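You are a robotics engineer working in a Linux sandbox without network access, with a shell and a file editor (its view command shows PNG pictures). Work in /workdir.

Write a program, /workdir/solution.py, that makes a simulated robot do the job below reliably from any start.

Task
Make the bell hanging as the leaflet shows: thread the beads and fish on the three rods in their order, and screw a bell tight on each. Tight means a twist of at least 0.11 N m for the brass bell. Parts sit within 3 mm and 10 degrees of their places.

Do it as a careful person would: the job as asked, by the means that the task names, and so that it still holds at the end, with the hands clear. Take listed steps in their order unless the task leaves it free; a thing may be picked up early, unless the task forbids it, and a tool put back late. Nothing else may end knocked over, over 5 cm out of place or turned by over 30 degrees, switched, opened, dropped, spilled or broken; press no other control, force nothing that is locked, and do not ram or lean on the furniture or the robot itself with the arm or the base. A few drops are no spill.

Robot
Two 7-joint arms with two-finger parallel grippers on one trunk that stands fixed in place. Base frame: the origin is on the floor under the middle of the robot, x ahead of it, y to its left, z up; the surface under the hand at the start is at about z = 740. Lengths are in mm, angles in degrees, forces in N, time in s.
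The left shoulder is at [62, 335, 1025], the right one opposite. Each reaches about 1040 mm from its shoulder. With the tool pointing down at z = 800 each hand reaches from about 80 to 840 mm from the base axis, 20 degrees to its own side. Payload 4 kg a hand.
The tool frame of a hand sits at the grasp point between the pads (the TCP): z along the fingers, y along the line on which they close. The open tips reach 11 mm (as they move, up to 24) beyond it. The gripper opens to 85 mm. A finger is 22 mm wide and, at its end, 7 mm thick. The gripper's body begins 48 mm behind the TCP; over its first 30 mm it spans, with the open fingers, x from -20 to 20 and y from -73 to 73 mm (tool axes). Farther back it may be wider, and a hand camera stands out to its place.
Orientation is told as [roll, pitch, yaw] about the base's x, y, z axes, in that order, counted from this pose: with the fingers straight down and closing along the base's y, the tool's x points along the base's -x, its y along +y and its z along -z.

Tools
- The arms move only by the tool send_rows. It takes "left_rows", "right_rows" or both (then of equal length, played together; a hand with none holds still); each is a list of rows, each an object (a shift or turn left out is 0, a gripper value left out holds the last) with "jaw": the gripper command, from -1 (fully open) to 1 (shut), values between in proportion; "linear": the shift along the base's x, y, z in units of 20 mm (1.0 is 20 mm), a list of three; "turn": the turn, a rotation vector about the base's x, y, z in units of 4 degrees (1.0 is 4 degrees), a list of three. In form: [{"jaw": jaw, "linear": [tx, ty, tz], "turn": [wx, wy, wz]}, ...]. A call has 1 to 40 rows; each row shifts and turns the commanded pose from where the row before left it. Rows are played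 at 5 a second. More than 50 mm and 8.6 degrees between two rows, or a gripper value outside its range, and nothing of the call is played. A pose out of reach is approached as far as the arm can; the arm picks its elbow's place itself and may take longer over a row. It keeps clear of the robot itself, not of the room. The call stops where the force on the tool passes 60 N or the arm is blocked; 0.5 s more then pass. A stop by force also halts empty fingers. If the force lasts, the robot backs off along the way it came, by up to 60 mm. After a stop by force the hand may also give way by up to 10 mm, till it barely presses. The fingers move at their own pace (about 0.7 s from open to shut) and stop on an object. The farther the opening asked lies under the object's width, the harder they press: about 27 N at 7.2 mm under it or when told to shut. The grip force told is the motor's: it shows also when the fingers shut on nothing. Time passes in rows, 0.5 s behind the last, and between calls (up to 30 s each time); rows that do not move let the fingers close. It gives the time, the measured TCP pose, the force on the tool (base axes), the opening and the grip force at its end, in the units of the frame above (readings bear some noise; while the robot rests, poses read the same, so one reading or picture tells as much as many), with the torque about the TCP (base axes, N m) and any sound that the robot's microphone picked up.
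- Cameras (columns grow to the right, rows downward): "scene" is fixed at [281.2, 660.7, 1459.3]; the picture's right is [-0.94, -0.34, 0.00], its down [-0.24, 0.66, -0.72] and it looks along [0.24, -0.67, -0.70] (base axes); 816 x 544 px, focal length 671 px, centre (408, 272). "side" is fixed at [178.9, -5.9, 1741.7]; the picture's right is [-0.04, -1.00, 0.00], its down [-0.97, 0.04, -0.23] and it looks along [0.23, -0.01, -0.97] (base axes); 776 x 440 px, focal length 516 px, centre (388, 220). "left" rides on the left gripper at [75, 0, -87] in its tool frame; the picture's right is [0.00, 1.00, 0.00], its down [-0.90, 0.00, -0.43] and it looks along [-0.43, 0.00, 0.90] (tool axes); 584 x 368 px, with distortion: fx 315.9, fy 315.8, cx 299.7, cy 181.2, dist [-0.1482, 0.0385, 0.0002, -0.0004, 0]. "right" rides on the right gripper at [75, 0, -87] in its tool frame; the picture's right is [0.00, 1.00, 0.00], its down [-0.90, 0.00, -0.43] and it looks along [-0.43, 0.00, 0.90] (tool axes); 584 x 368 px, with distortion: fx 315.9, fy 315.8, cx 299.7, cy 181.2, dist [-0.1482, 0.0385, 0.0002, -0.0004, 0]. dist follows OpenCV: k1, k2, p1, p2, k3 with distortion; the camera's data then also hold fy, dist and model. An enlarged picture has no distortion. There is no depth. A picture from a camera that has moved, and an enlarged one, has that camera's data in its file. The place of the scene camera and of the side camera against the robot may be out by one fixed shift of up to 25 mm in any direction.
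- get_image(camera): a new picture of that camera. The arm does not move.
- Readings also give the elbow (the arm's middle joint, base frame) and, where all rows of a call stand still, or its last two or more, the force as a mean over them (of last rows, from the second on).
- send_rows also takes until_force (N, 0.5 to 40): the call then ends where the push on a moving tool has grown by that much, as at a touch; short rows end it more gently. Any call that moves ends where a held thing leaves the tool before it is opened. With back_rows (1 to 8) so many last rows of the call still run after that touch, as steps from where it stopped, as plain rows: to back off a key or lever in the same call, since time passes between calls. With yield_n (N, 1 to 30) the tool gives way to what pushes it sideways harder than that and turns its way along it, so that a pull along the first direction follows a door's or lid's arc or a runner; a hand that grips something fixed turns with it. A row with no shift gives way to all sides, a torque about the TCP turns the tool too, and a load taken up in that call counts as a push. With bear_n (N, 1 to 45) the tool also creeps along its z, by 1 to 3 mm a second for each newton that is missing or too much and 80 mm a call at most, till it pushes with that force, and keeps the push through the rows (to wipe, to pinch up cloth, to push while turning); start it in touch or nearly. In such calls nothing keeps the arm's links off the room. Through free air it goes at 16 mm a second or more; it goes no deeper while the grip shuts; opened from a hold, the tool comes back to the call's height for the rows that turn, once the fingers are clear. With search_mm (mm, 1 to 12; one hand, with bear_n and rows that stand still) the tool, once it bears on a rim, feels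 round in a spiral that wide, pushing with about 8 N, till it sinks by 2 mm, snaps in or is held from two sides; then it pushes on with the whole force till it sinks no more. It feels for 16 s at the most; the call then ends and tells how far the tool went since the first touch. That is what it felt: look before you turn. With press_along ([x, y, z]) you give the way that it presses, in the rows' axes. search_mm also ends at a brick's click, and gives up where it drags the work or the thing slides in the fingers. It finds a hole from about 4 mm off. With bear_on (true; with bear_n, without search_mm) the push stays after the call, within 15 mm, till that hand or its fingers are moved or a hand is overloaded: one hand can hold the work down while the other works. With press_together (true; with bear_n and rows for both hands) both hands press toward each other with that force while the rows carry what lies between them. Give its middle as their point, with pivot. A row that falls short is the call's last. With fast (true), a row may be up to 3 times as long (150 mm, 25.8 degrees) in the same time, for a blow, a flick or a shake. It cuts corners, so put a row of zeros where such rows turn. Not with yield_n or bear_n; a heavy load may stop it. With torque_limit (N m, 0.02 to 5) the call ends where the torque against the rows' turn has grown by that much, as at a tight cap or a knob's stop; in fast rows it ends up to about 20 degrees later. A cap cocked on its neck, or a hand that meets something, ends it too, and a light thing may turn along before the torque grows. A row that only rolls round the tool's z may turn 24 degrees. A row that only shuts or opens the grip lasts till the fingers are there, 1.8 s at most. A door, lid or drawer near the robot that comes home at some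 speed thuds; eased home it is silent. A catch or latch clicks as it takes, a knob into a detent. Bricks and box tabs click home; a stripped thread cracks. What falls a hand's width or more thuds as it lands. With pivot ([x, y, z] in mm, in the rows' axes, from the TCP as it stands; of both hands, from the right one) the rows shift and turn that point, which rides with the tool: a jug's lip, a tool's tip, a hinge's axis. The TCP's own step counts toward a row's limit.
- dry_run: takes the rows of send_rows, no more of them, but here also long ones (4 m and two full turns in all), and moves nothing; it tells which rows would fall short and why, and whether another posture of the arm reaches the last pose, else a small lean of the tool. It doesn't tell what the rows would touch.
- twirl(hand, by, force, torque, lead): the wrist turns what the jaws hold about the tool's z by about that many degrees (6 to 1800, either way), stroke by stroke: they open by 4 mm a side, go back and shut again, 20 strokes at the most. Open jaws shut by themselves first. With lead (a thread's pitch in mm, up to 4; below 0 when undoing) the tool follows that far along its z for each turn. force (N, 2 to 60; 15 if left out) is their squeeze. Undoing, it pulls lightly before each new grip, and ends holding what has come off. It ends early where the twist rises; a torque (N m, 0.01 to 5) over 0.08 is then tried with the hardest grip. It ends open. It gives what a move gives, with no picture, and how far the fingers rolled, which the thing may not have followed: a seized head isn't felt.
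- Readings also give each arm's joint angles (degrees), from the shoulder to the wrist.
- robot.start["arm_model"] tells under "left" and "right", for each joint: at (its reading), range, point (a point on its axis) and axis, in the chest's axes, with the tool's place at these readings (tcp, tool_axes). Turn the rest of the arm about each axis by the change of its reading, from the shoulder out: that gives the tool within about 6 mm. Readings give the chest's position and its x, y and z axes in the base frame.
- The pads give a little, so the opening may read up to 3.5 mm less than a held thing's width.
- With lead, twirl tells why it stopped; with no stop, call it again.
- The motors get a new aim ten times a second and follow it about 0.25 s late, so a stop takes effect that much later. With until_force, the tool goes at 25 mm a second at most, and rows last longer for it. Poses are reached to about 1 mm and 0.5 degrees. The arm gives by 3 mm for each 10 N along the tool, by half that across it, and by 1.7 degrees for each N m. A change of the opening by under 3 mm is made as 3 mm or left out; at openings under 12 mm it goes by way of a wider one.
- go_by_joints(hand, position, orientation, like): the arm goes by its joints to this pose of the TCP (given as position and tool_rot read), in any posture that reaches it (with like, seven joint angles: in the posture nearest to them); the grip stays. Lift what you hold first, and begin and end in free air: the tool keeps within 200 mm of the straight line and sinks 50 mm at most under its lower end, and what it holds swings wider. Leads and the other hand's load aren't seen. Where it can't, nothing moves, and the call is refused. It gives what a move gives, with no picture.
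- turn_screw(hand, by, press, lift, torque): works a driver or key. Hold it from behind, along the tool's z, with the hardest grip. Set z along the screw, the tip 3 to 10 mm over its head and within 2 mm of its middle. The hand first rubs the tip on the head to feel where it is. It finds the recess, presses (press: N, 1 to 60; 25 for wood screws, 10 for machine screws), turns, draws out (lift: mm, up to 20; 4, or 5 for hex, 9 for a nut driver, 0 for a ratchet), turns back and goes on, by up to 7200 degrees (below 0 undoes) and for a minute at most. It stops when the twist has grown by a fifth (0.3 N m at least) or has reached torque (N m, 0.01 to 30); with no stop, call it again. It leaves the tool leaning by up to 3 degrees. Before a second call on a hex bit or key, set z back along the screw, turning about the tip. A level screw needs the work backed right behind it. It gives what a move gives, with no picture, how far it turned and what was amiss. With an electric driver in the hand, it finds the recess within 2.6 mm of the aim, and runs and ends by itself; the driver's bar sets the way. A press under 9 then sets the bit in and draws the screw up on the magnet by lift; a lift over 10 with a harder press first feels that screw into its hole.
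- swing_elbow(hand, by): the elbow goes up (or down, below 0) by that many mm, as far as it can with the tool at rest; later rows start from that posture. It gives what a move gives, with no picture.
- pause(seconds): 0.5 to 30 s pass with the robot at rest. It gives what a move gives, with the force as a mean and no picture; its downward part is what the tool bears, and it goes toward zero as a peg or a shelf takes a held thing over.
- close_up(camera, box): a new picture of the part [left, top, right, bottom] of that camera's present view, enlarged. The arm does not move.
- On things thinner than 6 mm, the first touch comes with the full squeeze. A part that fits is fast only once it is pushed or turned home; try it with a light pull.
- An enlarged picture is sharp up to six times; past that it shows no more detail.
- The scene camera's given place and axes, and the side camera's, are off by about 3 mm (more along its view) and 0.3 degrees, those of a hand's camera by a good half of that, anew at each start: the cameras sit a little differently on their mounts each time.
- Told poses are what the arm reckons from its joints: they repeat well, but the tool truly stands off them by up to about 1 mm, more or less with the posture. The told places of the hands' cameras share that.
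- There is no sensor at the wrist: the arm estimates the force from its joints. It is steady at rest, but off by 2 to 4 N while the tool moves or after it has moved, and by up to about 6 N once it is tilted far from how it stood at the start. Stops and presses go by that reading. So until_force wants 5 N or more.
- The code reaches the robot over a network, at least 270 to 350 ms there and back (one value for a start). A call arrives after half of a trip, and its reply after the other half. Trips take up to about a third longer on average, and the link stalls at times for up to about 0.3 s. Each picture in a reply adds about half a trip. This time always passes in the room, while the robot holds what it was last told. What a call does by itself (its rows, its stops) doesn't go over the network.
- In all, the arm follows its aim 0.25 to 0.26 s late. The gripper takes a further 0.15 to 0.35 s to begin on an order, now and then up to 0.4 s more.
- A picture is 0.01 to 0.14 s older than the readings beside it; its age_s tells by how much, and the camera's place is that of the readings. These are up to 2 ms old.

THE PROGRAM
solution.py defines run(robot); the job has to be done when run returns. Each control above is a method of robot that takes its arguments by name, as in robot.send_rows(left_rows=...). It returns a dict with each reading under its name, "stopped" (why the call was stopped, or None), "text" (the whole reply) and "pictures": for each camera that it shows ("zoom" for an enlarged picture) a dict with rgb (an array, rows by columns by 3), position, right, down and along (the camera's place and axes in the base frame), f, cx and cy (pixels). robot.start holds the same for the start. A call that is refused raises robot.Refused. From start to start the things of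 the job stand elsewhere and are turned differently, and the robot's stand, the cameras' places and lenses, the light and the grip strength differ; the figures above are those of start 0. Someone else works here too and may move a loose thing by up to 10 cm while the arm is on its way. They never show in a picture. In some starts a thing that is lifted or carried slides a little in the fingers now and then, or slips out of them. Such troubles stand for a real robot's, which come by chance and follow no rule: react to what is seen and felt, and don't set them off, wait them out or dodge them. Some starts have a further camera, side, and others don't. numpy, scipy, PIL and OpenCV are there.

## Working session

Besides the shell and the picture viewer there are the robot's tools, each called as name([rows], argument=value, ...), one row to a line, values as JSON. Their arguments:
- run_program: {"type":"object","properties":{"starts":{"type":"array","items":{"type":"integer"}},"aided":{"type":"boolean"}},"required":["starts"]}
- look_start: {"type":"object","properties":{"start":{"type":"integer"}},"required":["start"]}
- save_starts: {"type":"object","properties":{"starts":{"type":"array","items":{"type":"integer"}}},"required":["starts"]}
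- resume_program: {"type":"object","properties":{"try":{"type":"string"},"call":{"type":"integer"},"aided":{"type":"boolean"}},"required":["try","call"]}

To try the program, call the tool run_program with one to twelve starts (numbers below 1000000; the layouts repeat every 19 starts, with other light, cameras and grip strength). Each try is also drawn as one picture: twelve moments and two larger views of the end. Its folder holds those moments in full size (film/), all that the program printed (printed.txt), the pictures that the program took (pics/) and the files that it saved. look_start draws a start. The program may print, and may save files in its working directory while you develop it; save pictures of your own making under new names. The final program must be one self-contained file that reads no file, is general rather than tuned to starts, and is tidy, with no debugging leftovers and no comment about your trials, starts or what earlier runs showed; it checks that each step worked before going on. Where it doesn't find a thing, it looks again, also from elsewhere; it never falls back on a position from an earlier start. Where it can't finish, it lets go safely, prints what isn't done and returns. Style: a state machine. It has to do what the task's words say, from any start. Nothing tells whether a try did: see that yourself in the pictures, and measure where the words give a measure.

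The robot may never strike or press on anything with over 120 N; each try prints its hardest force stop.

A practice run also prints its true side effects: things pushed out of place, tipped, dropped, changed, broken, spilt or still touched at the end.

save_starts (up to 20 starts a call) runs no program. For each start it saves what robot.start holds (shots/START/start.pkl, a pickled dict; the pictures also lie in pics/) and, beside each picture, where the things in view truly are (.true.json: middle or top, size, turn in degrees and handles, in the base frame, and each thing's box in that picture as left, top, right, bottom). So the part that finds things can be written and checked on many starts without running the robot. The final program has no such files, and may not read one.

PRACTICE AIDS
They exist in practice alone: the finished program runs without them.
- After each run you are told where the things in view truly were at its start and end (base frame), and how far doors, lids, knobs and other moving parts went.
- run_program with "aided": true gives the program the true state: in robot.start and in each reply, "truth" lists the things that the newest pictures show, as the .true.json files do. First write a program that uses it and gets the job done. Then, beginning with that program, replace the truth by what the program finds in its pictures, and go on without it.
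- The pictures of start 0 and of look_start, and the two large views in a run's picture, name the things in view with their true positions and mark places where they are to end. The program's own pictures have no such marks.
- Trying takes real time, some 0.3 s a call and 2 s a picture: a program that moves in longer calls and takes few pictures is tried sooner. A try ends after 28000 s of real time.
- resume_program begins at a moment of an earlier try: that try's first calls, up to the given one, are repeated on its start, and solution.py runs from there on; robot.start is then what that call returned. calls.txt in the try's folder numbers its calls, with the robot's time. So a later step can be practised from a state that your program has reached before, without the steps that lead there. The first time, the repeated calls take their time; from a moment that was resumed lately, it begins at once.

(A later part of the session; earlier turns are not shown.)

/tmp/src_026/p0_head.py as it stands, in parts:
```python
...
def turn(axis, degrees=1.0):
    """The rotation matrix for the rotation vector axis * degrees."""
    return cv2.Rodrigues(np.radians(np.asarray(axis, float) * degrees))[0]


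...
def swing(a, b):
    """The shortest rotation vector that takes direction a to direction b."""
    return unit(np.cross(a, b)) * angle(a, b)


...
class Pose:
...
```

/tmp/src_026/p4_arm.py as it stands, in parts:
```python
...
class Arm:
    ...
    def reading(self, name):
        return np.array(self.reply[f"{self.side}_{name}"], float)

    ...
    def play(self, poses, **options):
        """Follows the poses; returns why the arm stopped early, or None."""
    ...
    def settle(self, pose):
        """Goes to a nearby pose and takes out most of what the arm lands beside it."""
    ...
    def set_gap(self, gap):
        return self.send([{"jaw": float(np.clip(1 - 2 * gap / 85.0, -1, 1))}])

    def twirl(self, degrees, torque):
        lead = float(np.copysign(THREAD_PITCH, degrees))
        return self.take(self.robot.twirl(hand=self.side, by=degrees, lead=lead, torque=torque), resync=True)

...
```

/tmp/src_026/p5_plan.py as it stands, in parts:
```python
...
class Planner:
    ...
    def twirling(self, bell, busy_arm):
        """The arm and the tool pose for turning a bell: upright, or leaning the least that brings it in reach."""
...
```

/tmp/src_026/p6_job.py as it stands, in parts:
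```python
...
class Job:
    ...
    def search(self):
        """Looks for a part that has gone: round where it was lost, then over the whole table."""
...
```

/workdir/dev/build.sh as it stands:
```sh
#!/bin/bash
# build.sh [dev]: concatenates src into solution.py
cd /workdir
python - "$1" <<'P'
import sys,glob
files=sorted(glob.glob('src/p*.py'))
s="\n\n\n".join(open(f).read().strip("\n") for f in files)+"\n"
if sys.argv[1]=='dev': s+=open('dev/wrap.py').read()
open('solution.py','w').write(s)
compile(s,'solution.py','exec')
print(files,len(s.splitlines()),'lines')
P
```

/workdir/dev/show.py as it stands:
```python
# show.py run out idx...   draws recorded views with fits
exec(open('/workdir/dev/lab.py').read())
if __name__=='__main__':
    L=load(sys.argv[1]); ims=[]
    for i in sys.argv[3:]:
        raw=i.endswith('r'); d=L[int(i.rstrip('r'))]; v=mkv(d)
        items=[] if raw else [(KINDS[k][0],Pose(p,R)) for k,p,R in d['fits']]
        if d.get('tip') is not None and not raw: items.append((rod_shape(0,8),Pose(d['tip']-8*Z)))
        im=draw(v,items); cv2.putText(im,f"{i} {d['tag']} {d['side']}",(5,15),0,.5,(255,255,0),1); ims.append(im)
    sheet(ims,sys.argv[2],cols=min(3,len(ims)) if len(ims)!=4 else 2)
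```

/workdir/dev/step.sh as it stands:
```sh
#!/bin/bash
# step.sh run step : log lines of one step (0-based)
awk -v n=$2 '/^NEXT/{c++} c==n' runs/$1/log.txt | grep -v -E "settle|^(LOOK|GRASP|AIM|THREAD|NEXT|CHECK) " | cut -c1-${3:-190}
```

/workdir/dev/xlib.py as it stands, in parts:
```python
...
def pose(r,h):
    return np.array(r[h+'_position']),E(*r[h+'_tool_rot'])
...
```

resume_program(try="026_start305", call=263, aided=true)

```text
start 305: the program ran to its end; ended at 562 s after 4 calls; force stops 0; side effects: bh bar tipped; bh fish does not stay where it was left; bh bead does not stay where it was left; bh fish does not stay where it was left; bh bead does not stay where it was left; bh bead does not stay where it was left; picture: runs/029_start305/film.png
truly, at the start (base frame, mm): red barrel bead middle [570.0, -195.0, 756.0], turned -90.0 degrees; green fish middle [586.0, -79.0, 762.0], turned -150.0 degrees; yellow barrel bead middle [625.0, 72.0, 756.0], turned -69.0 degrees; yellow barrel bead middle [630.0, -205.0, 756.0], turned -90.0 degrees; orange fish middle [689.0, 222.0, 772.0], turned -13.0 degrees; white barrel bead middle [573.0, -157.0, 756.0], turned -26.0 degrees; blue fish middle [563.0, 77.0, 762.0], turned 118.0 degrees; red barrel bead middle [565.0, 137.0, 756.0], turned 31.0 degrees; red barrel bead middle [524.0, -74.0, 756.0], turned 141.0 degrees; green fish middle [503.0, 199.0, 762.0], turned 114.0 degrees; yellow barrel bead middle [682.0, 361.0, 751.0], turned 150.0 degrees; brass bell middle [672.0, -167.0, 768.0], turned 85.0 degrees; brass bell middle [554.0, -239.0, 768.0], turned -177.0 degrees; brass bell middle [829.0, -12.0, 768.0], turned -83.0 degrees; fish peg strip middle [665.0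, 210.0, 763.0], turned -90.0 degrees; hanging bar middle [700.0, 10.0, 825.0], turned -90.0 degrees
truly, at the end (base frame, mm): red barrel bead middle [800.0, -81.0, 769.0], turned -69.0 degrees; green fish middle [808.0, 93.0, 766.0], turned -95.0 degrees; yellow barrel bead middle [772.0, 10.0, 773.0], turned 133.0 degrees; yellow barrel bead middle [630.0, -205.0, 756.0], turned -90.0 degrees; orange fish middle [795.0, 7.0, 777.0], turned -75.0 degrees; white barrel bead middle [573.0, -157.0, 756.0], turned -26.0 degrees; blue fish middle [563.0, 77.0, 762.0], turned 118.0 degrees; red barrel bead middle [784.0, 100.0, 771.0], turned 102.0 degrees; red barrel bead middle [524.0, -74.0, 756.0], turned 141.0 degrees; green fish middle [503.0, 199.0, 762.0], turned 114.0 degrees; yellow barrel bead middle [682.0, 361.0, 751.0], turned 150.0 degrees; brass bell middle [672.0, -167.0, 768.0], turned 85.0 degrees; brass bell middle [554.0, -239.0, 768.0], turned -177.0 degrees; brass bell middle [829.0, -12.0, 768.0], turned -83.0 degrees; bar holder middle [703.0, 10.0, 758.0], turned -90.0 degrees; black project board middle [665.0, 10.0, 744.0], turned -90.0 degrees
{'stopped': None, 't': 558.5, 'left_position': [670.4, 4.1, 813.0], 'left_tool_rot': [-0.1, -55.1, 0.6], 'left_ft_force': [0.8, -0.8, -0.9], 'left_torque': [-0.03, 0.15, 0.19], 'left_finger_gap': 41.2, 'left_gripper_force': 0.4, 'left_joint angles': [19.0, 62.7, -39.0, 97.6, 122.7, 64.0, 47.8], 'left_elbow': [414.0, 215.0, 1221.0], "left joints allow a turn about the tool's z of": [230.0, -280.0]}
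start [('green fi', [702.0, 94.0, 809.0], -90.0, 2), ('orange f', [702.0, 4.0, 809.0], -89.0, 2), ('hanging ', [702.0, 9.0, 826.0], -90.0, 2), ('bar hold', [700.0, 10.0, 758.0], -90.0, 0)]
later [('green fi', [808.0, 93.0, 766.0], -95.0, 98), ('orange f', [795.0, 7.0, 777.0], -75.0, 98), ('bar hold', [703.0, 10.0, 758.0], -90.0, 0)]
```

```bash
cd /workdir && cat > /tmp/t51.py <<'P'
import glob,re,collections
for r in sorted(glob.glob('/workdir/runs/02[046]_*')):
    step=0; out=[]; cur=[]
    for l in open(r+'/log.txt'):
        if l.startswith('NEXT'): step+=1
        if l.startswith('THREAD'): cur=[]
        m=re.search(r'descent (\w+) depth (\S+) lat\(tool\) \[(.*?)\] F \[(.*?)\]',l)
        if m: cur.append((m[1],float(m[2]),float(m[4].split()[2])))
        if l.startswith(('CHECK','AIM')) and cur:
            if any(c[0]=='STOP' for c in cur): out.append(f"{step}:"+",".join(f"{c[0][0]}{c[1]:.0f}/{c[2]:.0f}" for c in cur))
            cur=[]
        if "'heard': 'thud'" in l: out.append(f"{step}:THUD")
        if 'check -> INSPECT' in l: out.append(f"{step}:SKEW")
    print(r[-12:],' '.join(out))
P
python /tmp/t51.py
```

```text
/020_start82 
/020_start85 5:S4/1 12:S4/-1
/020_start88 3:SKEW
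/020_start89 7:o6/2,S50/1
/020_start91 9:o3/8,S3/2
/020_start93 4:S1/1 4:SKEW
/020_start94 0:S2/-0 11:S3/0
/020_start96 
024_start100 0:THUD 2:THUD 3:THUD 4:THUD 8:THUD 12:THUD
024_start101 0:THUD 2:THUD 3:o8/0,S45/1 4:THUD 6:THUD 6:o8/0,S17/2 6:S-0/1 6:S-1/2 6:S-1/3 8:o9/2,S50/2 12:S4/3
024_start102 0:THUD 2:S0/1 4:THUD 8:THUD 8:THUD 9:THUD 10:THUD 10:S-2/2 10:o6/5,S8/-1 12:THUD 12:S3/2 13:S3/0
/024_start97 0:THUD 2:THUD 2:o8/-0,S58/3 3:o8/1,S45/0 6:THUD 6:o9/2,S17/3 7:S-1/3 8:THUD 12:THUD 12:S4/-0
/024_start98 4:THUD 6:THUD 10:THUD 13:S5/1
/024_start99 2:THUD 4:THUD 5:THUD 5:S3/1 9:THUD 13:S-0/2 13:S4/2
026_start300 4:S3/-1 5:o4/4,S5/-0
026_start301 4:SKEW
026_start302 
026_start303 
026_start304 4:SKEW
026_start305 4:THUD 4:o6/4,S7/0 4:SKEW 5:THUD
026_start306 13:S-3/2 13:S1/3 13:S-3/1 13:S2/2 13:S-3/1 13:S1/2 13:S-3/3
026_start307 4:SKEW
```

```bash
cd /workdir && cat > /tmp/t52.py <<'P'
import glob,re,collections,numpy as np
for r in sorted(glob.glob('/workdir/runs/01[89]_*')+glob.glob('/workdir/runs/02[046]_*')):
    out=[];cur=[]
    for l in open(r+'/log.txt'):
        m=re.search(r"stop twirl #\d+ (.*?) \[(.*?)\] \[(.*?)\] (\S+) \[(.*?)\] \{'fingers rolled': (\S+), 'strokes': (\d+)",l)
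        if m:
            p=np.array(m[2].split(),float); cur.append((p,m[1][:8],float(m[6]),int(m[7]),np.array(m[3].split(),float)))
        elif l.startswith(('INSPECT','NEXT','CHECK')) and cur:
            p0=cur[0][0]
            out.append(" ".join(f"{c[2]:.0f}/{c[3]}({(c[0]-p0)[0]:.1f},{(c[0]-p0)[1]:.1f},{(c[0]-p0)[2]:.1f})"+('' if c[1] in('None','the twis') else c[1]) for c in cur[1:]) or f"{cur[0][2]:.0f}"); cur=[]
    print(r[-8:],' | '.join(out))
P
python /tmp/t52.py; dev/step.sh 026_start301 4 170 | head -24;  dev/step.sh 026_start304 4 170 | head -20
```

```text
_start48 
_start54 
_start58 
_start59 
_start61 
_start65 
_start63 
_start64 500/4(-0.5,-0.6,-1.6) 422/5(-0.1,-1.1,-2.0) | -100 | 97 | 500/5(-0.2,-1.0,0.2) 439/5(0.1,-1.1,0.0) | 500/4(-0.3,-0.5,-0.2) 442/5(-1.0,-0.7,-0.9) | -100 | 116
_start66 500/5(-0.1,-0.4,-0.5) 452/5(0.3,-0.6,-0.9) | -100 | 96 | 500/5(-0.6,0.3,0.2) 437/5(-0.6,-0.2,0.9) | 500/4(0.3,0.4,0.1) 442/5(0.3,-0.7,0.4) | -100 | 92
_start68 500/5(0.5,-0.1,-0.4) 451/5(1.3,-1.3,-1.0) | -100 | 72 | 500/5(-0.9,0.2,-0.1) 462/5(0.0,0.1,-0.7) | 500/4(0.6,-1.3,-0.2) 463/5(0.3,-1.0,-2.0) | -100 | 94
_start70 500/4(0.3,-0.5,-0.3) 432/5(-0.5,-1.7,-1.4) | -100 | 93 | 500/5(-0.8,-0.6,0.2) 442/5(-0.5,-1.6,-0.1) | 500/5(0.4,-0.6,0.2) 462/5(0.0,-0.4,-0.1) | 2
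_start71 500/5(-0.1,0.1,-0.7) 452/5(0.9,1.1,-2.6) | -100 | 72 | 500/5(-0.1,-0.1,-1.5) 437/5(-0.5,0.2,-1.2) | 500/4(1.4,-0.2,-0.8) 444/5(0.1,0.5,-1.7) | -100 | 94
_start77 500/5(0.2,0.4,-1.6) 437/5(0.2,0.7,-4.9) | -100 | 68 | 500/5(-0.6,-0.3,-0.5) 452/5(-1.3,-1.6,-0.9) | 500/5(-4.1,5.8,4.0) 438/5(-2.7,4.3,4.3) | -100 | 91
_start78 500/4(-0.4,0.0,-1.0) 432/5(-0.9,-0.7,-0.5) | -100 | 93 | 500/5(-0.4,-0.4,0.5) 442/5(-0.3,-2.1,1.1) | 500/4(-0.8,0.1,-0.9) 464/5(0.6,0.8,-1.0) | -100 | 92
_start82 
_start85 500/4(0.5,0.0,-0.1) 442/5(0.1,-0.1,0.0) | 500/5(-0.4,1.1,-1.3) 437/5(-1.3,2.5,-1.7) | 500/5(0.6,0.5,-0.9) 463/5(-0.1,0.8,-1.1)
_start88 500/5(0.7,-0.5,-0.4) 426/5(1.6,-1.7,-1.0) | 500/5(0.5,-0.2,-0.4) 444/5(0.8,-0.2,-0.7) | 500/5(0.4,-0.4,-1.0) 463/5(-0.1,-0.2,-0.9)
_start89 500/4(-0.8,0.7,-0.8) 442/5(0.0,1.1,-0.8) | 500/5(0.0,-0.5,0.5) 442/5(-0.3,-1.2,0.0) | 500/5(0.9,-2.1,0.5) 462/5(0.1,-3.3,0.2)
_start91 500/4(0.2,-0.3,-0.7) 443/5(0.1,-0.3,0.0) | 500/5(-0.5,-0.5,-1.2) 436/5(-0.3,-0.7,-1.8) | 500/4(-0.3,1.6,-0.1) 444/5(0.3,-0.4,-0.3)
_start93 500/4(-0.2,-0.8,-1.1) 432/5(0.4,-1.6,-0.6) | 500/5(-0.2,0.7,-0.5) 442/5(0.0,0.5,-0.4) | 500/4(-0.4,0.6,-0.8) 443/5(0.2,-0.6,0.3)
_start94 500/4(0.3,-0.6,-0.5) 438/5(-0.1,-1.1,-0.7) | 500/5(-1.0,-2.2,0.2) 436/5(-1.2,0.9,-0.6) | 500/4(-0.2,-0.5,0.1) 442/5(0.8,-1.5,-0.6)
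_start96 500/4(-0.4,0.1,-0.9) 441/5(0.0,0.7,-1.5) | 500/5(0.4,-0.4,0.3) 452/5(0.3,-2.2,0.0) | 500/5(-0.5,1.9,0.6) 462/5(1.1,0.9,-3.2)
start100 
start101 
start102 
_start97 
_start98 
_start99 
start300 500/4(-0.4,1.4,0.3) 443/5(-0.3,-0.4,-0.6) | 500/5(-0.2,-0.9,-0.5) 439/5(-0.5,-1.5,-1.2) | 500/4(-1.0,0.9,-0.9) 443/5(-0.1,-0.4,0.0)
start301 500/5(0.3,-0.9,-1.0) 452/5(0.6,-0.7,-2.1) | 500/5(0.4,0.0,-0.7) 437/5(0.5,-0.5,-2.0) | 500/5(0.0,-0.5,0.0) 439/5(0.0,-0.6,-0.9)
start302 500/4(0.1,0.2,-1.4) 432/5(0.4,1.1,-1.8) | 500/5(0.2,-0.5,-0.1) 442/5(0.5,-1.4,0.5) | 500/4(0.3,0.7,-0.9) 443/5(1.1,0.6,-1.5)
start303 500/4(-0.4,-0.4,-0.4) 438/5(-0.5,-1.0,0.4) | 500/5(0.0,-1.1,-0.2) 436/5(-0.1,-2.0,0.3) | 500/4(-0.3,-1.0,-0.7) 442/5(-0.1,-0.7,-1.0)
start304 500/4(0.6,-0.6,-0.5) 442/5(0.7,-1.2,-1.3) | 500/5(0.6,-0.6,-0.3) 442/5(0.3,0.3,-0.7) | 500/5(0.1,0.7,-0.3) 462/5(-0.6,0.8,-0.7)
start305 
start306 500/4(0.2,-1.6,-0.8) 432/5(-0.4,-0.2,-0.4) | 500/5(-0.3,-0.3,-0.4) 442/5(-0.1,-1.4,-0.4) | 500/5(0.6,-1.0,-0.3) 452/5(0.2,-0.8,-0.5) | -100 | 99
start307 500/4(1.5,-0.5,-0.2) 442/5(0.3,-1.0,-0.2) | 500/5(-0.3,0.0,0.2) 437/5(-0.5,0.9,1.7) | 500/5(-0.3,0.2,-0.2) 375/8(-5.9,-0.8,-4.7)the grip | 95
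CHOOSE #202 t=376 ('orange fish', 'middle')
    orange fish [563.4  70.5 762.3] tilt 1 yaw -146 sh 0.74  -> right middle cost 0.9 lean 1 yaw -146 slant 0 w 14+11 cpu 0.3
    orange fish [563.5  70.9 762.9] tilt 0 yaw -145 sh 0.82  -> right middle cost 0.9 lean 0 yaw -145 slant 0 w 14+11 cpu 1.5
    fit v51 orange fish [564.   71.1 763.1] tilt 1 yaw -145 sh 0.93 moved [0.6 0.2 0.2] 
    hold v53 gap 14.0 held [ 2.  -0.1 22.9] d [ 0.  -0.1  0. ] dturn [ 0.5  0.3 -0.2] slant 1 sh 0.76 
    rod middle [450.6  10.4 894.2] d [0.3 1.1 0.2]
    descent ok depth 6.8 lat(tool) [0.2 0.3] F [-0.4 -2.1  2.4]
    descent ok depth 81.3 lat(tool) [-0.1  0.1] F [-0.6 -0.7 -0.3]
    fit v54 orange fish [451.7   4.1 808.7] tilt 0 yaw -83 sh 0.68 moved [ 0.7 -0.2  0.2] 
    !! check -> INSPECT
INSPECT #234 t=424 
    fit v56 green fish [450.9  94.2 808.8] tilt 0 yaw -91 sh 0.78 moved [ 0.7 -0.3  0.2] 
    fit v57 orange fish [451.3   4.  809.1] tilt 0 yaw -83 sh 0.77 moved [ 0.4 -0.4  0.6] 
    !! inspect -> STRAIGHTEN
STRAIGHTEN #240 t=432 
INSPECT #248 t=448 
    fit v59 green fish [451.2  94.4 808.9] tilt 0 yaw -91 sh 0.79 moved [ 0.7 -0.4  0.4] 
    fit v60 orange fish [450.6   4.5 809.3] tilt 1 yaw -91 sh 0.78 moved [ 0.3 -0.3  0.8] 
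CHOOSE #200 t=364 ('orange fish', 'middle')
    orange fish [533.4 342.2 761.9] tilt 1 yaw -52 sh 0.76  -> left middle cost 0.8 lean 1 yaw 128 slant 0 w 14+11 cpu 0.4
    orange fish [533.2 341.4 763.9] tilt 0 yaw -52 sh 0.78  -> left middle cost 0.8 lean 0 yaw 128 slant 0 w 14+11 cpu 2.9
    fit v51 orange fish [533.4 341.1 763.5] tilt 0 yaw -52 sh 0.90 moved [ 0.2 -0.3 -0.4] 
    hold v53 gap 14.0 held [-0.6  0.1 23.6] d [1.4 0.1 0.8] dturn [ 0.   0.4 -0.1] slant 0 sh 0.77 
    rod middle [500.5  10.3 894. ] d [-0.4 -0.7  0. ]
    descent ok depth 8.6 lat(tool) [-0.1  0.2] F [0.4 0.1 2.8]
    descent ok depth 82.8 lat(tool) [0.  0.3] F [ 1.5 -0.8  1.1]
    fit v54 orange fish [501.6   4.5 809. ] tilt 0 yaw -82 sh 0.74 moved [ 0.1 -0.   0.5] 
    !! check -> INSPECT
INSPECT #232 t=416 
    fit v56 green fish [500.9  95.  809.3] tilt 0 yaw -90 sh 0.78 moved [0.7 0.2 0.8] 
    fit v57 orange fish [501.8   4.8 809.5] tilt 0 yaw -82 sh 0.78 moved [ 0.6 -0.1  1. ] 
    !! inspect -> STRAIGHTEN
STRAIGHTEN #238 t=425 
INSPECT #246 t=442 
    fit v59 green fish [501.4  94.6 809.1] tilt 0 yaw -90 sh 0.78 moved [0.4 0.4 0.6] 
    fit v60 orange fish [501.4   3.8 809.8] tilt 1 yaw -90 sh 0.77 moved [ 0.5 -0.4  1.3] 
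```

resume_program(try="026_start307", call=662, aided=true)

```text
start 307: the program ran to its end; ended at 1482 s after 4 calls; force stops 0; side effects: none; picture: runs/030_start307/film.png
truly, at the start (base frame, mm): red barrel bead middle [301.0, -174.0, 756.0], turned 10.0 degrees; green fish middle [504.0, 282.0, 762.0], turned -124.0 degrees; yellow barrel bead middle [337.0, 36.0, 756.0], turned -72.0 degrees; yellow barrel bead middle [424.0, -182.0, 756.0], turned 28.0 degrees; orange fish middle [325.0, 376.0, 747.0], turned -20.0 degrees; white barrel bead middle [368.0, -134.0, 756.0], turned 103.0 degrees; blue fish middle [316.0, 190.0, 772.0], turned -164.0 degrees; red barrel bead middle [377.0, 388.0, 748.0], turned 156.0 degrees; red barrel bead middle [267.0, -215.0, 756.0], turned -109.0 degrees; green fish middle [535.0, -6.0, 762.0], turned -147.0 degrees; yellow barrel bead middle [554.0, 138.0, 756.0], turned 135.0 degrees; brass bell middle [335.0, -241.0, 768.0], turned -118.0 degrees; brass bell middle [425.0, -230.0, 764.0], turned -177.0 degrees; brass bell middle [343.0, -58.0, 768.0], turned -171.0 degrees; bell peg strip middle [415.0, -280.0, 757.0], turned -90.0 degrees; bell hanging leaflet middle [721.0, 92.0, 873.0], turned -83.0 degrees
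truly, at the end (base frame, mm): red barrel bead middle [450.0, 101.0, 785.0], turned -1.0 degrees; green fish middle [450.0, -85.0, 808.0], turned -91.0 degrees; yellow barrel bead middle [450.0, 12.0, 785.0], turned -88.0 degrees; yellow barrel bead middle [450.0, -79.0, 831.0], turned 32.0 degrees; orange fish middle [451.0, 6.0, 808.0], turned -90.0 degrees; white barrel bead middle [451.0, 11.0, 831.0], turned 83.0 degrees; blue fish middle [450.0, 6.0, 854.0], turned -94.0 degrees; red barrel bead middle [451.0, 11.0, 877.0], turned 164.0 degrees; red barrel bead middle [450.0, -79.0, 785.0], turned -108.0 degrees; green fish middle [451.0, 96.0, 808.0], turned -90.0 degrees; yellow barrel bead middle [451.0, 101.0, 831.0], turned 125.0 degrees; brass bell middle [450.0, -79.0, 860.0], turned -144.0 degrees; brass bell middle [450.0, 11.0, 907.0], turned -49.0 degrees; brass bell middle [450.0, 101.0, 860.0], turned -179.0 degrees; hanging bar middle [450.0, 11.0, 825.0], turned -90.0 degrees; bar holder middle [450.0, 10.0, 758.0], turned -90.0 degrees
{'stopped': None, 't': 1478.3, 'left_position': [361.6, 480.7, 1079.3], 'left_tool_rot': [0.1, 0.2, 89.9], 'left_ft_force': [1.8, 0.1, -1.3], 'left_mean force': [1.79, 0.12, -1.32], 'left_torque': [0.25, 0.21, 0.21], 'left_finger_gap': 84.7, 'left_gripper_force': 0.2, 'left_joint angles': [-14.2, 3.7, 13.6, 96.6, -0.9, 80.0, 118.1], 'left_elbow': [86.0, 341.9, 1445.1]}
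start []
later []
```

```bash
cd /workdir && cat > solution.py <<'P'
import numpy as np
def run(robot):
    s=robot.start
    print({k:s[k] for k in s if k.startswith("right") or k in("t","stopped")})
    def look(tag):
        z=robot.close_up(camera="right",box=[0,0,584,368])
        print(tag,[(t["name"][:8],t["centre"],t["yaw"],t["tilt"]) for t in z.get("truth",[]) if t["name"] in("hanging bar","bar holder") or t["centre"][2]>890])
    r=robot.twirl(hand="right",by=500,lead=0.8,torque=0.22)
    print(r["text"][:1500])
    look("later")
P
```

```text
(no output)
```

resume_program(try="026_start307", call=662, aided=true)

```text
start 307: the program ran to its end; ended at 1525 s after 2 calls; force stops 0; side effects: none; picture: runs/031_start307/film.png
truly, at the start (base frame, mm): red barrel bead middle [301.0, -174.0, 756.0], turned 10.0 degrees; green fish middle [504.0, 282.0, 762.0], turned -124.0 degrees; yellow barrel bead middle [337.0, 36.0, 756.0], turned -72.0 degrees; yellow barrel bead middle [424.0, -182.0, 756.0], turned 28.0 degrees; orange fish middle [325.0, 376.0, 747.0], turned -20.0 degrees; white barrel bead middle [368.0, -134.0, 756.0], turned 103.0 degrees; blue fish middle [316.0, 190.0, 772.0], turned -164.0 degrees; red barrel bead middle [377.0, 388.0, 748.0], turned 156.0 degrees; red barrel bead middle [267.0, -215.0, 756.0], turned -109.0 degrees; green fish middle [535.0, -6.0, 762.0], turned -147.0 degrees; yellow barrel bead middle [554.0, 138.0, 756.0], turned 135.0 degrees; brass bell middle [335.0, -241.0, 768.0], turned -118.0 degrees; brass bell middle [425.0, -230.0, 764.0], turned -177.0 degrees; brass bell middle [343.0, -58.0, 768.0], turned -171.0 degrees; bell peg strip middle [415.0, -280.0, 757.0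], turned -90.0 degrees; bell hanging leaflet middle [721.0, 92.0, 873.0], turned -83.0 degrees
truly, at the end (base frame, mm): red barrel bead middle [449.0, 100.0, 785.0], turned 0.0 degrees; green fish middle [451.0, -85.0, 808.0], turned -90.0 degrees; yellow barrel bead middle [450.0, 11.0, 785.0], turned -87.0 degrees; yellow barrel bead middle [450.0, -80.0, 831.0], turned 33.0 degrees; orange fish middle [451.0, 5.0, 808.0], turned -89.0 degrees; white barrel bead middle [451.0, 11.0, 831.0], turned 83.0 degrees; blue fish middle [450.0, 5.0, 854.0], turned -94.0 degrees; red barrel bead middle [451.0, 11.0, 877.0], turned 164.0 degrees; red barrel bead middle [451.0, -79.0, 785.0], turned -108.0 degrees; green fish middle [450.0, 95.0, 808.0], turned -90.0 degrees; yellow barrel bead middle [450.0, 101.0, 831.0], turned 125.0 degrees; brass bell middle [450.0, -79.0, 860.0], turned -144.0 degrees; brass bell middle [450.0, 11.0, 906.0], turned -157.0 degrees; brass bell middle [450.0, 101.0, 860.0], turned -179.0 degrees; hanging bar middle [450.0, 11.0, 825.0], turned -90.0 degrees; bar holder middle [450.0, 10.0, 758.0], turned -90.0 degrees
{'stopped': None, 't': 1478.3, 'right_position': [450.1, 11.4, 923.1], 'right_tool_rot': [-0.5, 0.4, 169.7], 'right_ft_force': [-2.2, -1.0, 0.0], 'right_mean force': [-1.93, -0.76, -0.01], 'right_torque': [0.03, -0.2, 0.06], 'right_finger_gap': 48.5, 'right_gripper_force': 0.1, 'right_joint angles': [46.8, 33.9, 9.5, 83.1, -6.0, 62.9, -46.5], 'right_elbow': [225.0, -162.1, 1374.1]}
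t: 1524.5
left_position: [361.6, 480.7, 1079.3]
left_tool_rot: [0.1, 0.2, 89.9]
left_ft_force: [-1.3, 0.7, -1.5]
left_mean force: [-1.35, 0.68, -1.48]
left_torque: [0.12, -0.26, 0.17]
left_finger_gap: 84.7
left_gripper_force: 0.1
left_joint angles: [-14.3, 3.7, 13.6, 96.6, -0.9, 80.0, 118.1]
left_elbow: [86.0, 341.9, 1445.1]
right_position: [450.6, 10.8, 923.2]
right_tool_rot: [-0.4, -0.2, 125.1]
right_ft_force: [-1.2, 0.0, 0.6]
right_mean force: [-1.26, -0.22, 0.63]
right_torque: [-0.11, -0.23, 0.02]
right_finger_gap: 48.1
right_gripper_force: 0.1
right_joint angles: [52.7, 34.5, 19.7, 83.3, -12.5, 63.9, -85.7]
right_elbow: [210.0, -142.1, 1370.0]
chest position: [0.0, 0.1, 1025.0]
chest axes: [[1.0, 0.0, 0.0], [0.0, 1.0, 0.0], [0.0, 0.0, 1.0]]
fingers rolled: 438.0
strokes: 5
stopped: the twist at the wrist rose to the torque asked for
later [('brass be', [450.0, 11.0, 906.0], -157.0, 0), ('hanging ', [450.0, 11.0, 825.0], -90.0, 0), ('bar hold', [450.0, 10.0, 758.0], -90.0, 0)]
```

```bash
cd /workdir && cat > /tmp/h2.py <<'P'
def body(job,robot):
    arm=job.arm
    def look(tag):
        z=robot.close_up(camera=arm.side,box=[0,0,584,368])
        T=[(t["name"][:3],t["centre"],t["yaw"],t["tilt"]) for t in z.get("truth",[]) if t["name"] in("hanging bar",) or t["centre"][2]>890]
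        print(tag,arm.pose.p-arm.aim.p,"q",arm.q.round(),"tq %.2f"%arm.reading("torque")[2],T, arm.reply["t"])
    bell=job.bench.stacks["middle"][-1]
    _,tool=job.planner.twirling(bell,arm)
    print(tool.p,arm.pose.p)
    def roll(deg,step,lead,**o):
        n=int(np.ceil(abs(deg)/step)); a=arm.aim
        return arm.play([Pose(a.p+a.R[:,2]*lead*deg*s/360,a.R@turn(Z,deg*s)) for s in np.arange(1,n+1)/n],**o)
    arm.settle(Pose(tool.p-Z,turn(swing(arm.aim.R[:,2],tool.R[:,2]))@arm.aim.R))
    roll(arm.q[6]+120,23,0); look("start")
    for d in (-1,-1,-1,1,1,1):
        arm.set_gap(0); look("shut")
        for k in range(3):
            r=roll(d*80,8,0.8,torque_limit=0.15); look(f"  roll {r and r[:40]}")
        arm.set_gap(BELL.width+8)
        roll(-d*240,23,0) if not (d==-1 and job.visits["x"]==2) else None
        job.visits["x"]+=1
        look("back")
P
python dev/resume.py 026_start307 654 /tmp/h2.py
```

```text
['src/p0_head.py', 'src/p1_shapes.py', 'src/p2_vision.py', 'src/p3_find.py', 'src/p3b_bench.py', 'src/p4_arm.py', 'src/p5_plan.py', 'src/p6_job.py'] 2249 lines
```

resume_program(try="026_start307", call=662, aided=true)

```text
start 307: the program ran to its end; ended at 1594 s after 71 calls; force stops 0; side effects: none; picture: runs/032_start307/film.png
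truly, at the start (base frame, mm): red barrel bead middle [301.0, -174.0, 756.0], turned 10.0 degrees; green fish middle [504.0, 282.0, 762.0], turned -124.0 degrees; yellow barrel bead middle [337.0, 36.0, 756.0], turned -72.0 degrees; yellow barrel bead middle [424.0, -182.0, 756.0], turned 28.0 degrees; orange fish middle [325.0, 376.0, 747.0], turned -20.0 degrees; white barrel bead middle [368.0, -134.0, 756.0], turned 103.0 degrees; blue fish middle [316.0, 190.0, 772.0], turned -164.0 degrees; red barrel bead middle [377.0, 388.0, 748.0], turned 156.0 degrees; red barrel bead middle [267.0, -215.0, 756.0], turned -109.0 degrees; green fish middle [535.0, -6.0, 762.0], turned -147.0 degrees; yellow barrel bead middle [554.0, 138.0, 756.0], turned 135.0 degrees; brass bell middle [335.0, -241.0, 768.0], turned -118.0 degrees; brass bell middle [425.0, -230.0, 764.0], turned -177.0 degrees; brass bell middle [343.0, -58.0, 768.0], turned -171.0 degrees; bell peg strip middle [415.0, -280.0, 757.0], turned -90.0 degrees; bell hanging leaflet middle [721.0, 92.0, 873.0], turned -83.0 degrees
truly, at the end (base frame, mm): red barrel bead middle [450.0, 101.0, 785.0], turned 0.0 degrees; green fish middle [450.0, -84.0, 808.0], turned -90.0 degrees; yellow barrel bead middle [450.0, 12.0, 785.0], turned -88.0 degrees; yellow barrel bead middle [450.0, -79.0, 831.0], turned 33.0 degrees; orange fish middle [450.0, 6.0, 808.0], turned -89.0 degrees; white barrel bead middle [450.0, 12.0, 831.0], turned 83.0 degrees; blue fish middle [450.0, 6.0, 854.0], turned -94.0 degrees; red barrel bead middle [450.0, 11.0, 877.0], turned 164.0 degrees; red barrel bead middle [450.0, -78.0, 785.0], turned -108.0 degrees; green fish middle [450.0, 96.0, 808.0], turned -90.0 degrees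; yellow barrel bead middle [450.0, 102.0, 831.0], turned 125.0 degrees; brass bell middle [450.0, -79.0, 860.0], turned -144.0 degrees; brass bell middle [450.0, 11.0, 907.0], turned 56.0 degrees; brass bell middle [450.0, 101.0, 860.0], turned -179.0 degrees; hanging bar middle [450.0, 11.0, 825.0], turned -90.0 degrees; bar holder middle [450.0, 10.0, 758.0], turned -90.0 degrees
4.  83. -21.  67.  92.] tq 0.25 [('bra', [450.0, 11.0, 908.0], -88.0, 0), ('han', [450.0, 11.0, 825.0], -90.0, 0)] 1540.6
  roll None [ 0.8 -0.  -0.8] q [ 71.  42.  54.  83. -35.  72.  23.] tq -0.10 [('bra', [450.0, 11.0, 908.0], -167.0, 0), ('han', [450.0, 11.0, 825.0], -90.0, 0)] 1544.0
  roll stopped in row 4 (right hand): the torqu [0. 0. 0.] q [ 73.  44.  59.  83. -38.  74.   7.] tq 0.02 [('bra', [450.0, 11.0, 908.0], 174.0, 0), ('han', [450.0, 11.0, 825.0], -90.0, 0)] 1546.2
  roll None [-0.2 -0.4 -0. ] q [ 78.  52.  76.  84. -51.  83. -64.] tq -0.01 [('bra', [450.0, 11.0, 908.0], 94.0, 0), ('han', [450.0, 11.0, 825.0], -90.0, 0)] 1549.7
back [0.3 0.  0.2] q [  8.  54. -71.  80.  51.  81. 100.] tq 0.08 [('bra', [450.0, 11.0, 908.0], 94.0, 0), ('han', [450.0, 11.0, 825.0], -90.0, 0)] 1556.0
shut [ 0.4 -0.1  0.3] q [  8.  54. -71.  80.  51.  81.  99.] tq 0.06 [('bra', [450.0, 11.0, 908.0], 94.0, 0), ('han', [450.0, 11.0, 825.0], -90.0, 0)] 1558.0
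  roll None [-0.  -0.2  0.4] q [ 13.  45. -53.  81.  36.  72.  29.] tq 0.13 [('bra', [450.0, 12.0, 908.0], 14.0, 0), ('han', [450.0, 12.0, 825.0], -90.0, 0)] 1561.8
  roll None [-0.2  0.3  0.4] q [ 22.  39. -34.  81.  22.  67. -41.] tq 0.01 [('bra', [451.0, 12.0, 908.0], -66.0, 0), ('han', [450.0, 12.0, 825.0], -90.0, 0)] 1565.1
  roll stopped in row 9 (right hand): the torqu [0. 0. 0.] q [ 30.  36. -18.  82.  12.  64. -94.] tq 0.17 [('bra', [450.0, 11.0, 907.0], -128.0, 0), ('han', [450.0, 11.0, 825.0], -90.0, 0)] 1569.1
back [-0.2 -0.2 -0.3] q [  6.  58. -78.  81.  56.  85. 115.] tq 0.05 [('bra', [450.0, 11.0, 907.0], -128.0, 0), ('han', [450.0, 11.0, 825.0], -90.0, 0)] 1575.8
shut [-0.1 -0.2 -0.1] q [  6.  58. -78.  80.  56.  85. 114.] tq 0.05 [('bra', [450.0, 11.0, 907.0], -127.0, 0), ('han', [450.0, 11.0, 825.0], -90.0, 0)] 1577.8
  roll stopped in row 4 (right hand): the torqu [0. 0. 0.] q [  7.  56. -76.  81.  54.  83.  99.] tq 0.16 [('bra', [450.0, 11.0, 907.0], -144.0, 0), ('han', [450.0, 11.0, 825.0], -90.0, 0)] 1579.9
  roll None [ 0.1 -0.   0.1] q [ 11.  47. -59.  81.  41.  74.  28.] tq 0.08 [('bra', [450.0, 11.0, 907.0], 136.0, 0), ('han', [450.0, 11.0, 825.0], -90.0, 0)] 1583.5
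  roll None [-0.2 -0.   0.1] q [ 19.  40. -40.  81.  27.  68. -42.] tq -0.03 [('bra', [450.0, 11.0, 907.0], 56.0, 0), ('han', [450.0, 11.0, 825.0], -90.0, 0)] 1587.0
back [ 0.2 -0.1  0.7] q [  6.  70. -97.  81.  71.  99. 170.] tq 0.04 [('bra', [450.0, 11.0, 907.0], 56.0, 0), ('han', [450.0, 11.0, 825.0], -90.0, 0)] 1593.7
```

```bash
cd /workdir && cat runs/032_start307/printed.txt | cut -c1-200
```

```text
[450.3  11.4 925.1] [450.1  11.4 923.1]
start [-0.3  0.6 -0.4] q [ 76.  47.  66.  84. -44.  77. -91.] tq 0.05 [('bra', [450.0, 11.0, 907.0], -49.0, 0), ('han', [450.0, 11.0, 825.0], -90.0, 0)] 1483.6
shut [-0.2  0.3 -0.1] q [ 75.  47.  66.  84. -43.  77. -91.] tq 0.06 [('bra', [450.0, 11.0, 907.0], -49.0, 0), ('han', [450.0, 11.0, 825.0], -90.0, 0)] 1486.3
  roll None [-0.3  0.2  0.1] q [ 68.  40.  47.  83. -30.  70. -21.] tq 0.20 [('bra', [450.0, 11.0, 907.0], 31.0, 0), ('han', [450.0, 11.0, 825.0], -90.0, 0)] 1490.2
  roll stopped in row 6 (right hand): the torqu [0. 0. 0.] q [ 63.  38.  37.  83. -23.  68.  14.] tq -0.03 [('bra', [450.0, 11.0, 907.0], 71.0, 0), ('han', [450.0, 11.0, 825.0], -90.0, 0)] 1493.0
  roll None [ 0.2 -0.  -0.1] q [ 51.  34.  16.  83. -10.  64.  83.] tq -0.03 [('bra', [450.0, 11.0, 907.0], 151.0, 0), ('han', [450.0, 11.0, 825.0], -90.0, 0)] 1496.4
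back [-0.1  0.6 -0.3] q [  80.   58.   86.   84.  -58.   90. -121.] tq 0.11 [('bra', [450.0, 11.0, 907.0], 151.0, 0), ('han', [450.0, 11.0, 825.0], -90.0, 0)] 1503.0
shut [-0.   0.3  0. ] q [  80.   58.   86.   84.  -58.   90. -121.] tq 0.07 [('bra', [449.0, 11.0, 907.0], 151.0, 0), ('han', [450.0, 11.0, 825.0], -90.0, 0)] 1505.3
  roll None [ 0.4 -0.3  0. ] q [ 77.  49.  70.  84. -46.  80. -49.] tq -0.04 [('bra', [450.0, 11.0, 907.0], -129.0, 0), ('han', [450.0, 11.0, 825.0], -90.0, 0)] 1509.2
  roll None [ 0.8 -0.7  0.1] q [ 70.  41.  52.  83. -33.  72.  22.] tq 0.03 [('bra', [451.0, 11.0, 908.0], -48.0, 0), ('han', [450.0, 11.0, 825.0], -90.0, 0)] 1512.6
  roll None [ 1.  -0.1  0.1] q [ 60.  36.  32.  83. -20.  66.  91.] tq 0.02 [('bra', [450.0, 12.0, 908.0], 32.0, 0), ('han', [450.0, 12.0, 825.0], -90.0, 0)] 1516.2
back [ 0.2 -0.1 -1.3] q [  80.   59.   87.   84.  -59.   90. -121.] tq 0.04 [('bra', [450.0, 12.0, 908.0], 32.0, 0), ('han', [450.0, 12.0, 825.0], -90.0, 0)] 1522.7
shut [ 0.2 -0.1 -0.9] q [  80.   59.   87.   84.  -59.   90. -120.] tq 0.04 [('bra', [450.0, 12.0, 908.0], 32.0, 0), ('han', [450.0, 12.0, 825.0], -90.0, 0)] 1525.2
  roll None [ 0.7  0.2 -0.8] q [ 77.  50.  73.  84. -48.  81. -47.] tq 0.01 [('bra', [450.0, 12.0, 908.0], 112.0, 0), ('han', [450.0, 12.0, 825.0], -90.0, 0)] 1528.7
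  roll None [ 0.4  0.6 -0.6] q [ 71.  42.  55.  83. -35.  72.  23.] tq 0.12 [('bra', [449.0, 12.0, 908.0], -168.0, 0), ('han', [450.0, 12.0, 825.0], -90.0, 0)] 1532.1
  roll None [ 0.9  0.3 -0.5] q [ 61.  37.  34.  83. -21.  67.  92.] tq 0.24 [('bra', [450.0, 11.0, 908.0], -87.0, 0), ('han', [450.0, 11.0, 825.0], -90.0, 0)] 1536.0
back [ 0.9  0.3 -0.5] q [ 61.  37.  34.  83. -21.  67.  92.] tq 0.25 [('bra', [450.0, 11.0, 908.0], -87.0, 0), ('han', [450.0, 11.0, 825.0], -90.0, 0)] 1537.9
shut [ 0.8  0.3 -0.4] q [ 61.  37.  34.  83. -21.  67.  92.] tq 0.25 [('bra', [450.0, 11.0, 908.0], -88.0, 0), ('han', [450.0, 11.0, 825.0], -90.0, 0)] 1540.6
  roll None [ 0.8 -0.  -0.8] q [ 71.  42.  54.  83. -35.  72.  23.] tq -0.10 [('bra', [450.0, 11.0, 908.0], -167.0, 0), ('han', [450.0, 11.0, 825.0], -90.0, 0)] 1544.0
  roll stopped in row 4 (right hand): the torqu [0. 0. 0.] q [ 73.  44.  59.  83. -38.  74.   7.] tq 0.02 [('bra', [450.0, 11.0, 908.0], 174.0, 0), ('han', [450.0, 11.0, 825.0], -90.0, 0)] 1546.2
  roll None [-0.2 -0.4 -0. ] q [ 78.  52.  76.  84. -51.  83. -64.] tq -0.01 [('bra', [450.0, 11.0, 908.0], 94.0, 0), ('han', [450.0, 11.0, 825.0], -90.0, 0)] 1549.7
back [0.3 0.  0.2] q [  8.  54. -71.  80.  51.  81. 100.] tq 0.08 [('bra', [450.0, 11.0, 908.0], 94.0, 0), ('han', [450.0, 11.0, 825.0], -90.0, 0)] 1556.0
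shut [ 0.4 -0.1  0.3] q [  8.  54. -71.  80.  51.  81.  99.] tq 0.06 [('bra', [450.0, 11.0, 908.0], 94.0, 0), ('han', [450.0, 11.0, 825.0], -90.0, 0)] 1558.0
  roll None [-0.  -0.2  0.4] q [ 13.  45. -53.  81.  36.  72.  29.] tq 0.13 [('bra', [450.0, 12.0, 908.0], 14.0, 0), ('han', [450.0, 12.0, 825.0], -90.0, 0)] 1561.8
  roll None [-0.2  0.3  0.4] q [ 22.  39. -34.  81.  22.  67. -41.] tq 0.01 [('bra', [451.0, 12.0, 908.0], -66.0, 0), ('han', [450.0, 12.0, 825.0], -90.0, 0)] 1565.1
  roll stopped in row 9 (right hand): the torqu [0. 0. 0.] q [ 30.  36. -18.  82.  12.  64. -94.] tq 0.17 [('bra', [450.0, 11.0, 907.0], -128.0, 0), ('han', [450.0, 11.0, 825.0], -90.0, 0)] 1569.1
back [-0.2 -0.2 -0.3] q [  6.  58. -78.  81.  56.  85. 115.] tq 0.05 [('bra', [450.0, 11.0, 907.0], -128.0, 0), ('han', [450.0, 11.0, 825.0], -90.0, 0)] 1575.8
shut [-0.1 -0.2 -0.1] q [  6.  58. -78.  80.  56.  85. 114.] tq 0.05 [('bra', [450.0, 11.0, 907.0], -127.0, 0), ('han', [450.0, 11.0, 825.0], -90.0, 0)] 1577.8
  roll stopped in row 4 (right hand): the torqu [0. 0. 0.] q [  7.  56. -76.  81.  54.  83.  99.] tq 0.16 [('bra', [450.0, 11.0, 907.0], -144.0, 0), ('han', [450.0, 11.0, 825.0], -90.0, 0)] 1579.9
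  roll None [ 0.1 -0.   0.1] q [ 11.  47. -59.  81.  41.  74.  28.] tq 0.08 [('bra', [450.0, 11.0, 907.0], 136.0, 0), ('han', [450.0, 11.0, 825.0], -90.0, 0)] 1583.5
  roll None [-0.2 -0.   0.1] q [ 19.  40. -40.  81.  27.  68. -42.] tq -0.03 [('bra', [450.0, 11.0, 907.0], 56.0, 0), ('han', [450.0, 11.0, 825.0], -90.0, 0)] 1587.0
back [ 0.2 -0.1  0.7] q [  6.  70. -97.  81.  71.  99. 170.] tq 0.04 [('bra', [450.0, 11.0, 907.0], 56.0, 0), ('han', [450.0, 11.0, 825.0], -90.0, 0)] 1593.7
```

```bash
cd /workdir && python dev/show.py runs/026_start306 view/a.png 144 146 147 150 167 168; grep -h -A12 "CHOOSE.*'bell'" runs/026_*/log.txt >/dev/null; python - <<'P'
import glob,re
for r in sorted(glob.glob('/workdir/runs/02[06]_*')):
    step=0; out=[]
    for l in open(r+'/log.txt'):
        if l.startswith('NEXT'): step+=1
        if step>=11:
            m=re.search(r'hold v\d+ gap (\S+) held \[(.*?)\].*slant (\d+) sh (\S+)',l)
            if m: h=f"g{m[1]} z{m[2].split()[2]} s{m[3]} sh{m[4]}"
            m=re.search(r'descent (\w+) depth (\S+) lat\(tool\) \[(.*?)\] F \[(.*?)\]',l)
            if m: out.append(f"{h} {m[1][0]}{m[2]}/{m[4].split()[2]}")
    print(r[-8:],' | '.join(out[:4]))
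P
```

```text
_start82 
_start85 g32.4 z23.6 s0 sh0.86 o3.1/7.4 | g32.0 z20.7 s3 sh0.69 S4.3/-1.1 | g32.4 z23.7 s20 sh0.85 o3.9/1.7
_start88 g33.2 z24.6 s0 sh0.76 o4.2/5.4 | g33.2 z23.2 s1 sh0.69 o4.0/5.5 | g33.2 z25.2 s1 sh0.67 o3.8/4.3
_start89 g33.1 z23.9 s2 sh0.78 o3.7/2.7 | g32.3 z24.1 s1 sh0.77 o3.6/2.3 | g32.3 z23.8 s1 sh0.72 o3.8/1.3
_start91 g33.3 z24.9 s0 sh0.83 o4.0/2.9 | g32.3 z24.4 s1 sh0.79 o5.0/1.3 | g32.6 z21.7 s30 sh0.97 o4.5/5.
_start93 g33.2 z24.1 s0 sh0.80 o4.0/2.7 | g33.2 z23.4 s10 sh0.84 o4.7/3.3 | g33.2 z23.7 s21 sh0.76 o4.7/0.9
_start94 g33.2 z24.8 s1 sh0.91 S3.4/0.5 | g33.2 z24. s0 sh0.82 o3.6/2.8 | g33.2 z24.3 s0 sh0.73 o4.0/1.
_start96 g32.8 z21.6 s28 sh0.80 o5.1/3. | g32.8 z22.7 s1 sh0.72 o4.1/4.8 | g32.8 z22.5 s11 sh0.81 o4.7/2.7
start300 g32.8 z23.1 s0 sh0.84 o4.9/2.6 | g32.4 z23.5 s1 sh0.82 o4.6/1.2 | g32.8 z21.9 s30 sh0.97 o5.0/1.
start301 g32.9 z25. s1 sh0.79 o3.8/5.2 | g32.4 z24. s0 sh0.72 o3.9/1.9 | g33.1 z22.9 s1 sh0.76 o4.4/3.2
start302 g32.9 z24.5 s0 sh0.73 o4.4/0.9 | g32.5 z21.5 s20 sh0.90 o4.8/3.5 | g32.9 z23.7 s0 sh0.85 o4.0/0.8
start303 g32.9 z23.9 s1 sh0.92 o3.6/3. | g33.2 z24. s0 sh0.76 o3.7/1.3 | g33.2 z22.4 s1 sh0.76 o4.1/3.1
start304 g33.2 z23.5 s3 sh0.74 o3.7/2.4 | g33.2 z24.2 s1 sh0.67 o4.7/0.7 | g32.7 z23.7 s0 sh0.77 o4.3/1.
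start305 
start306 g32.8 z23.8 s0 sh0.76 o3.9/4.7 | g33.2 z23.9 s0 sh0.85 o3.7/6. | g32.4 z22.8 s1 sh0.66 S-2.8/1.5 | g32.4 z22.5 s0 sh0.66 S1.2/3.2
start307 g32.9 z23.1 s1 sh0.90 o4.5/3.5 | g33.3 z29.7 s1 sh0.78 o4.8/-1. | g33.3 z23.2 s0 sh0.89 o4.4/3.1
```

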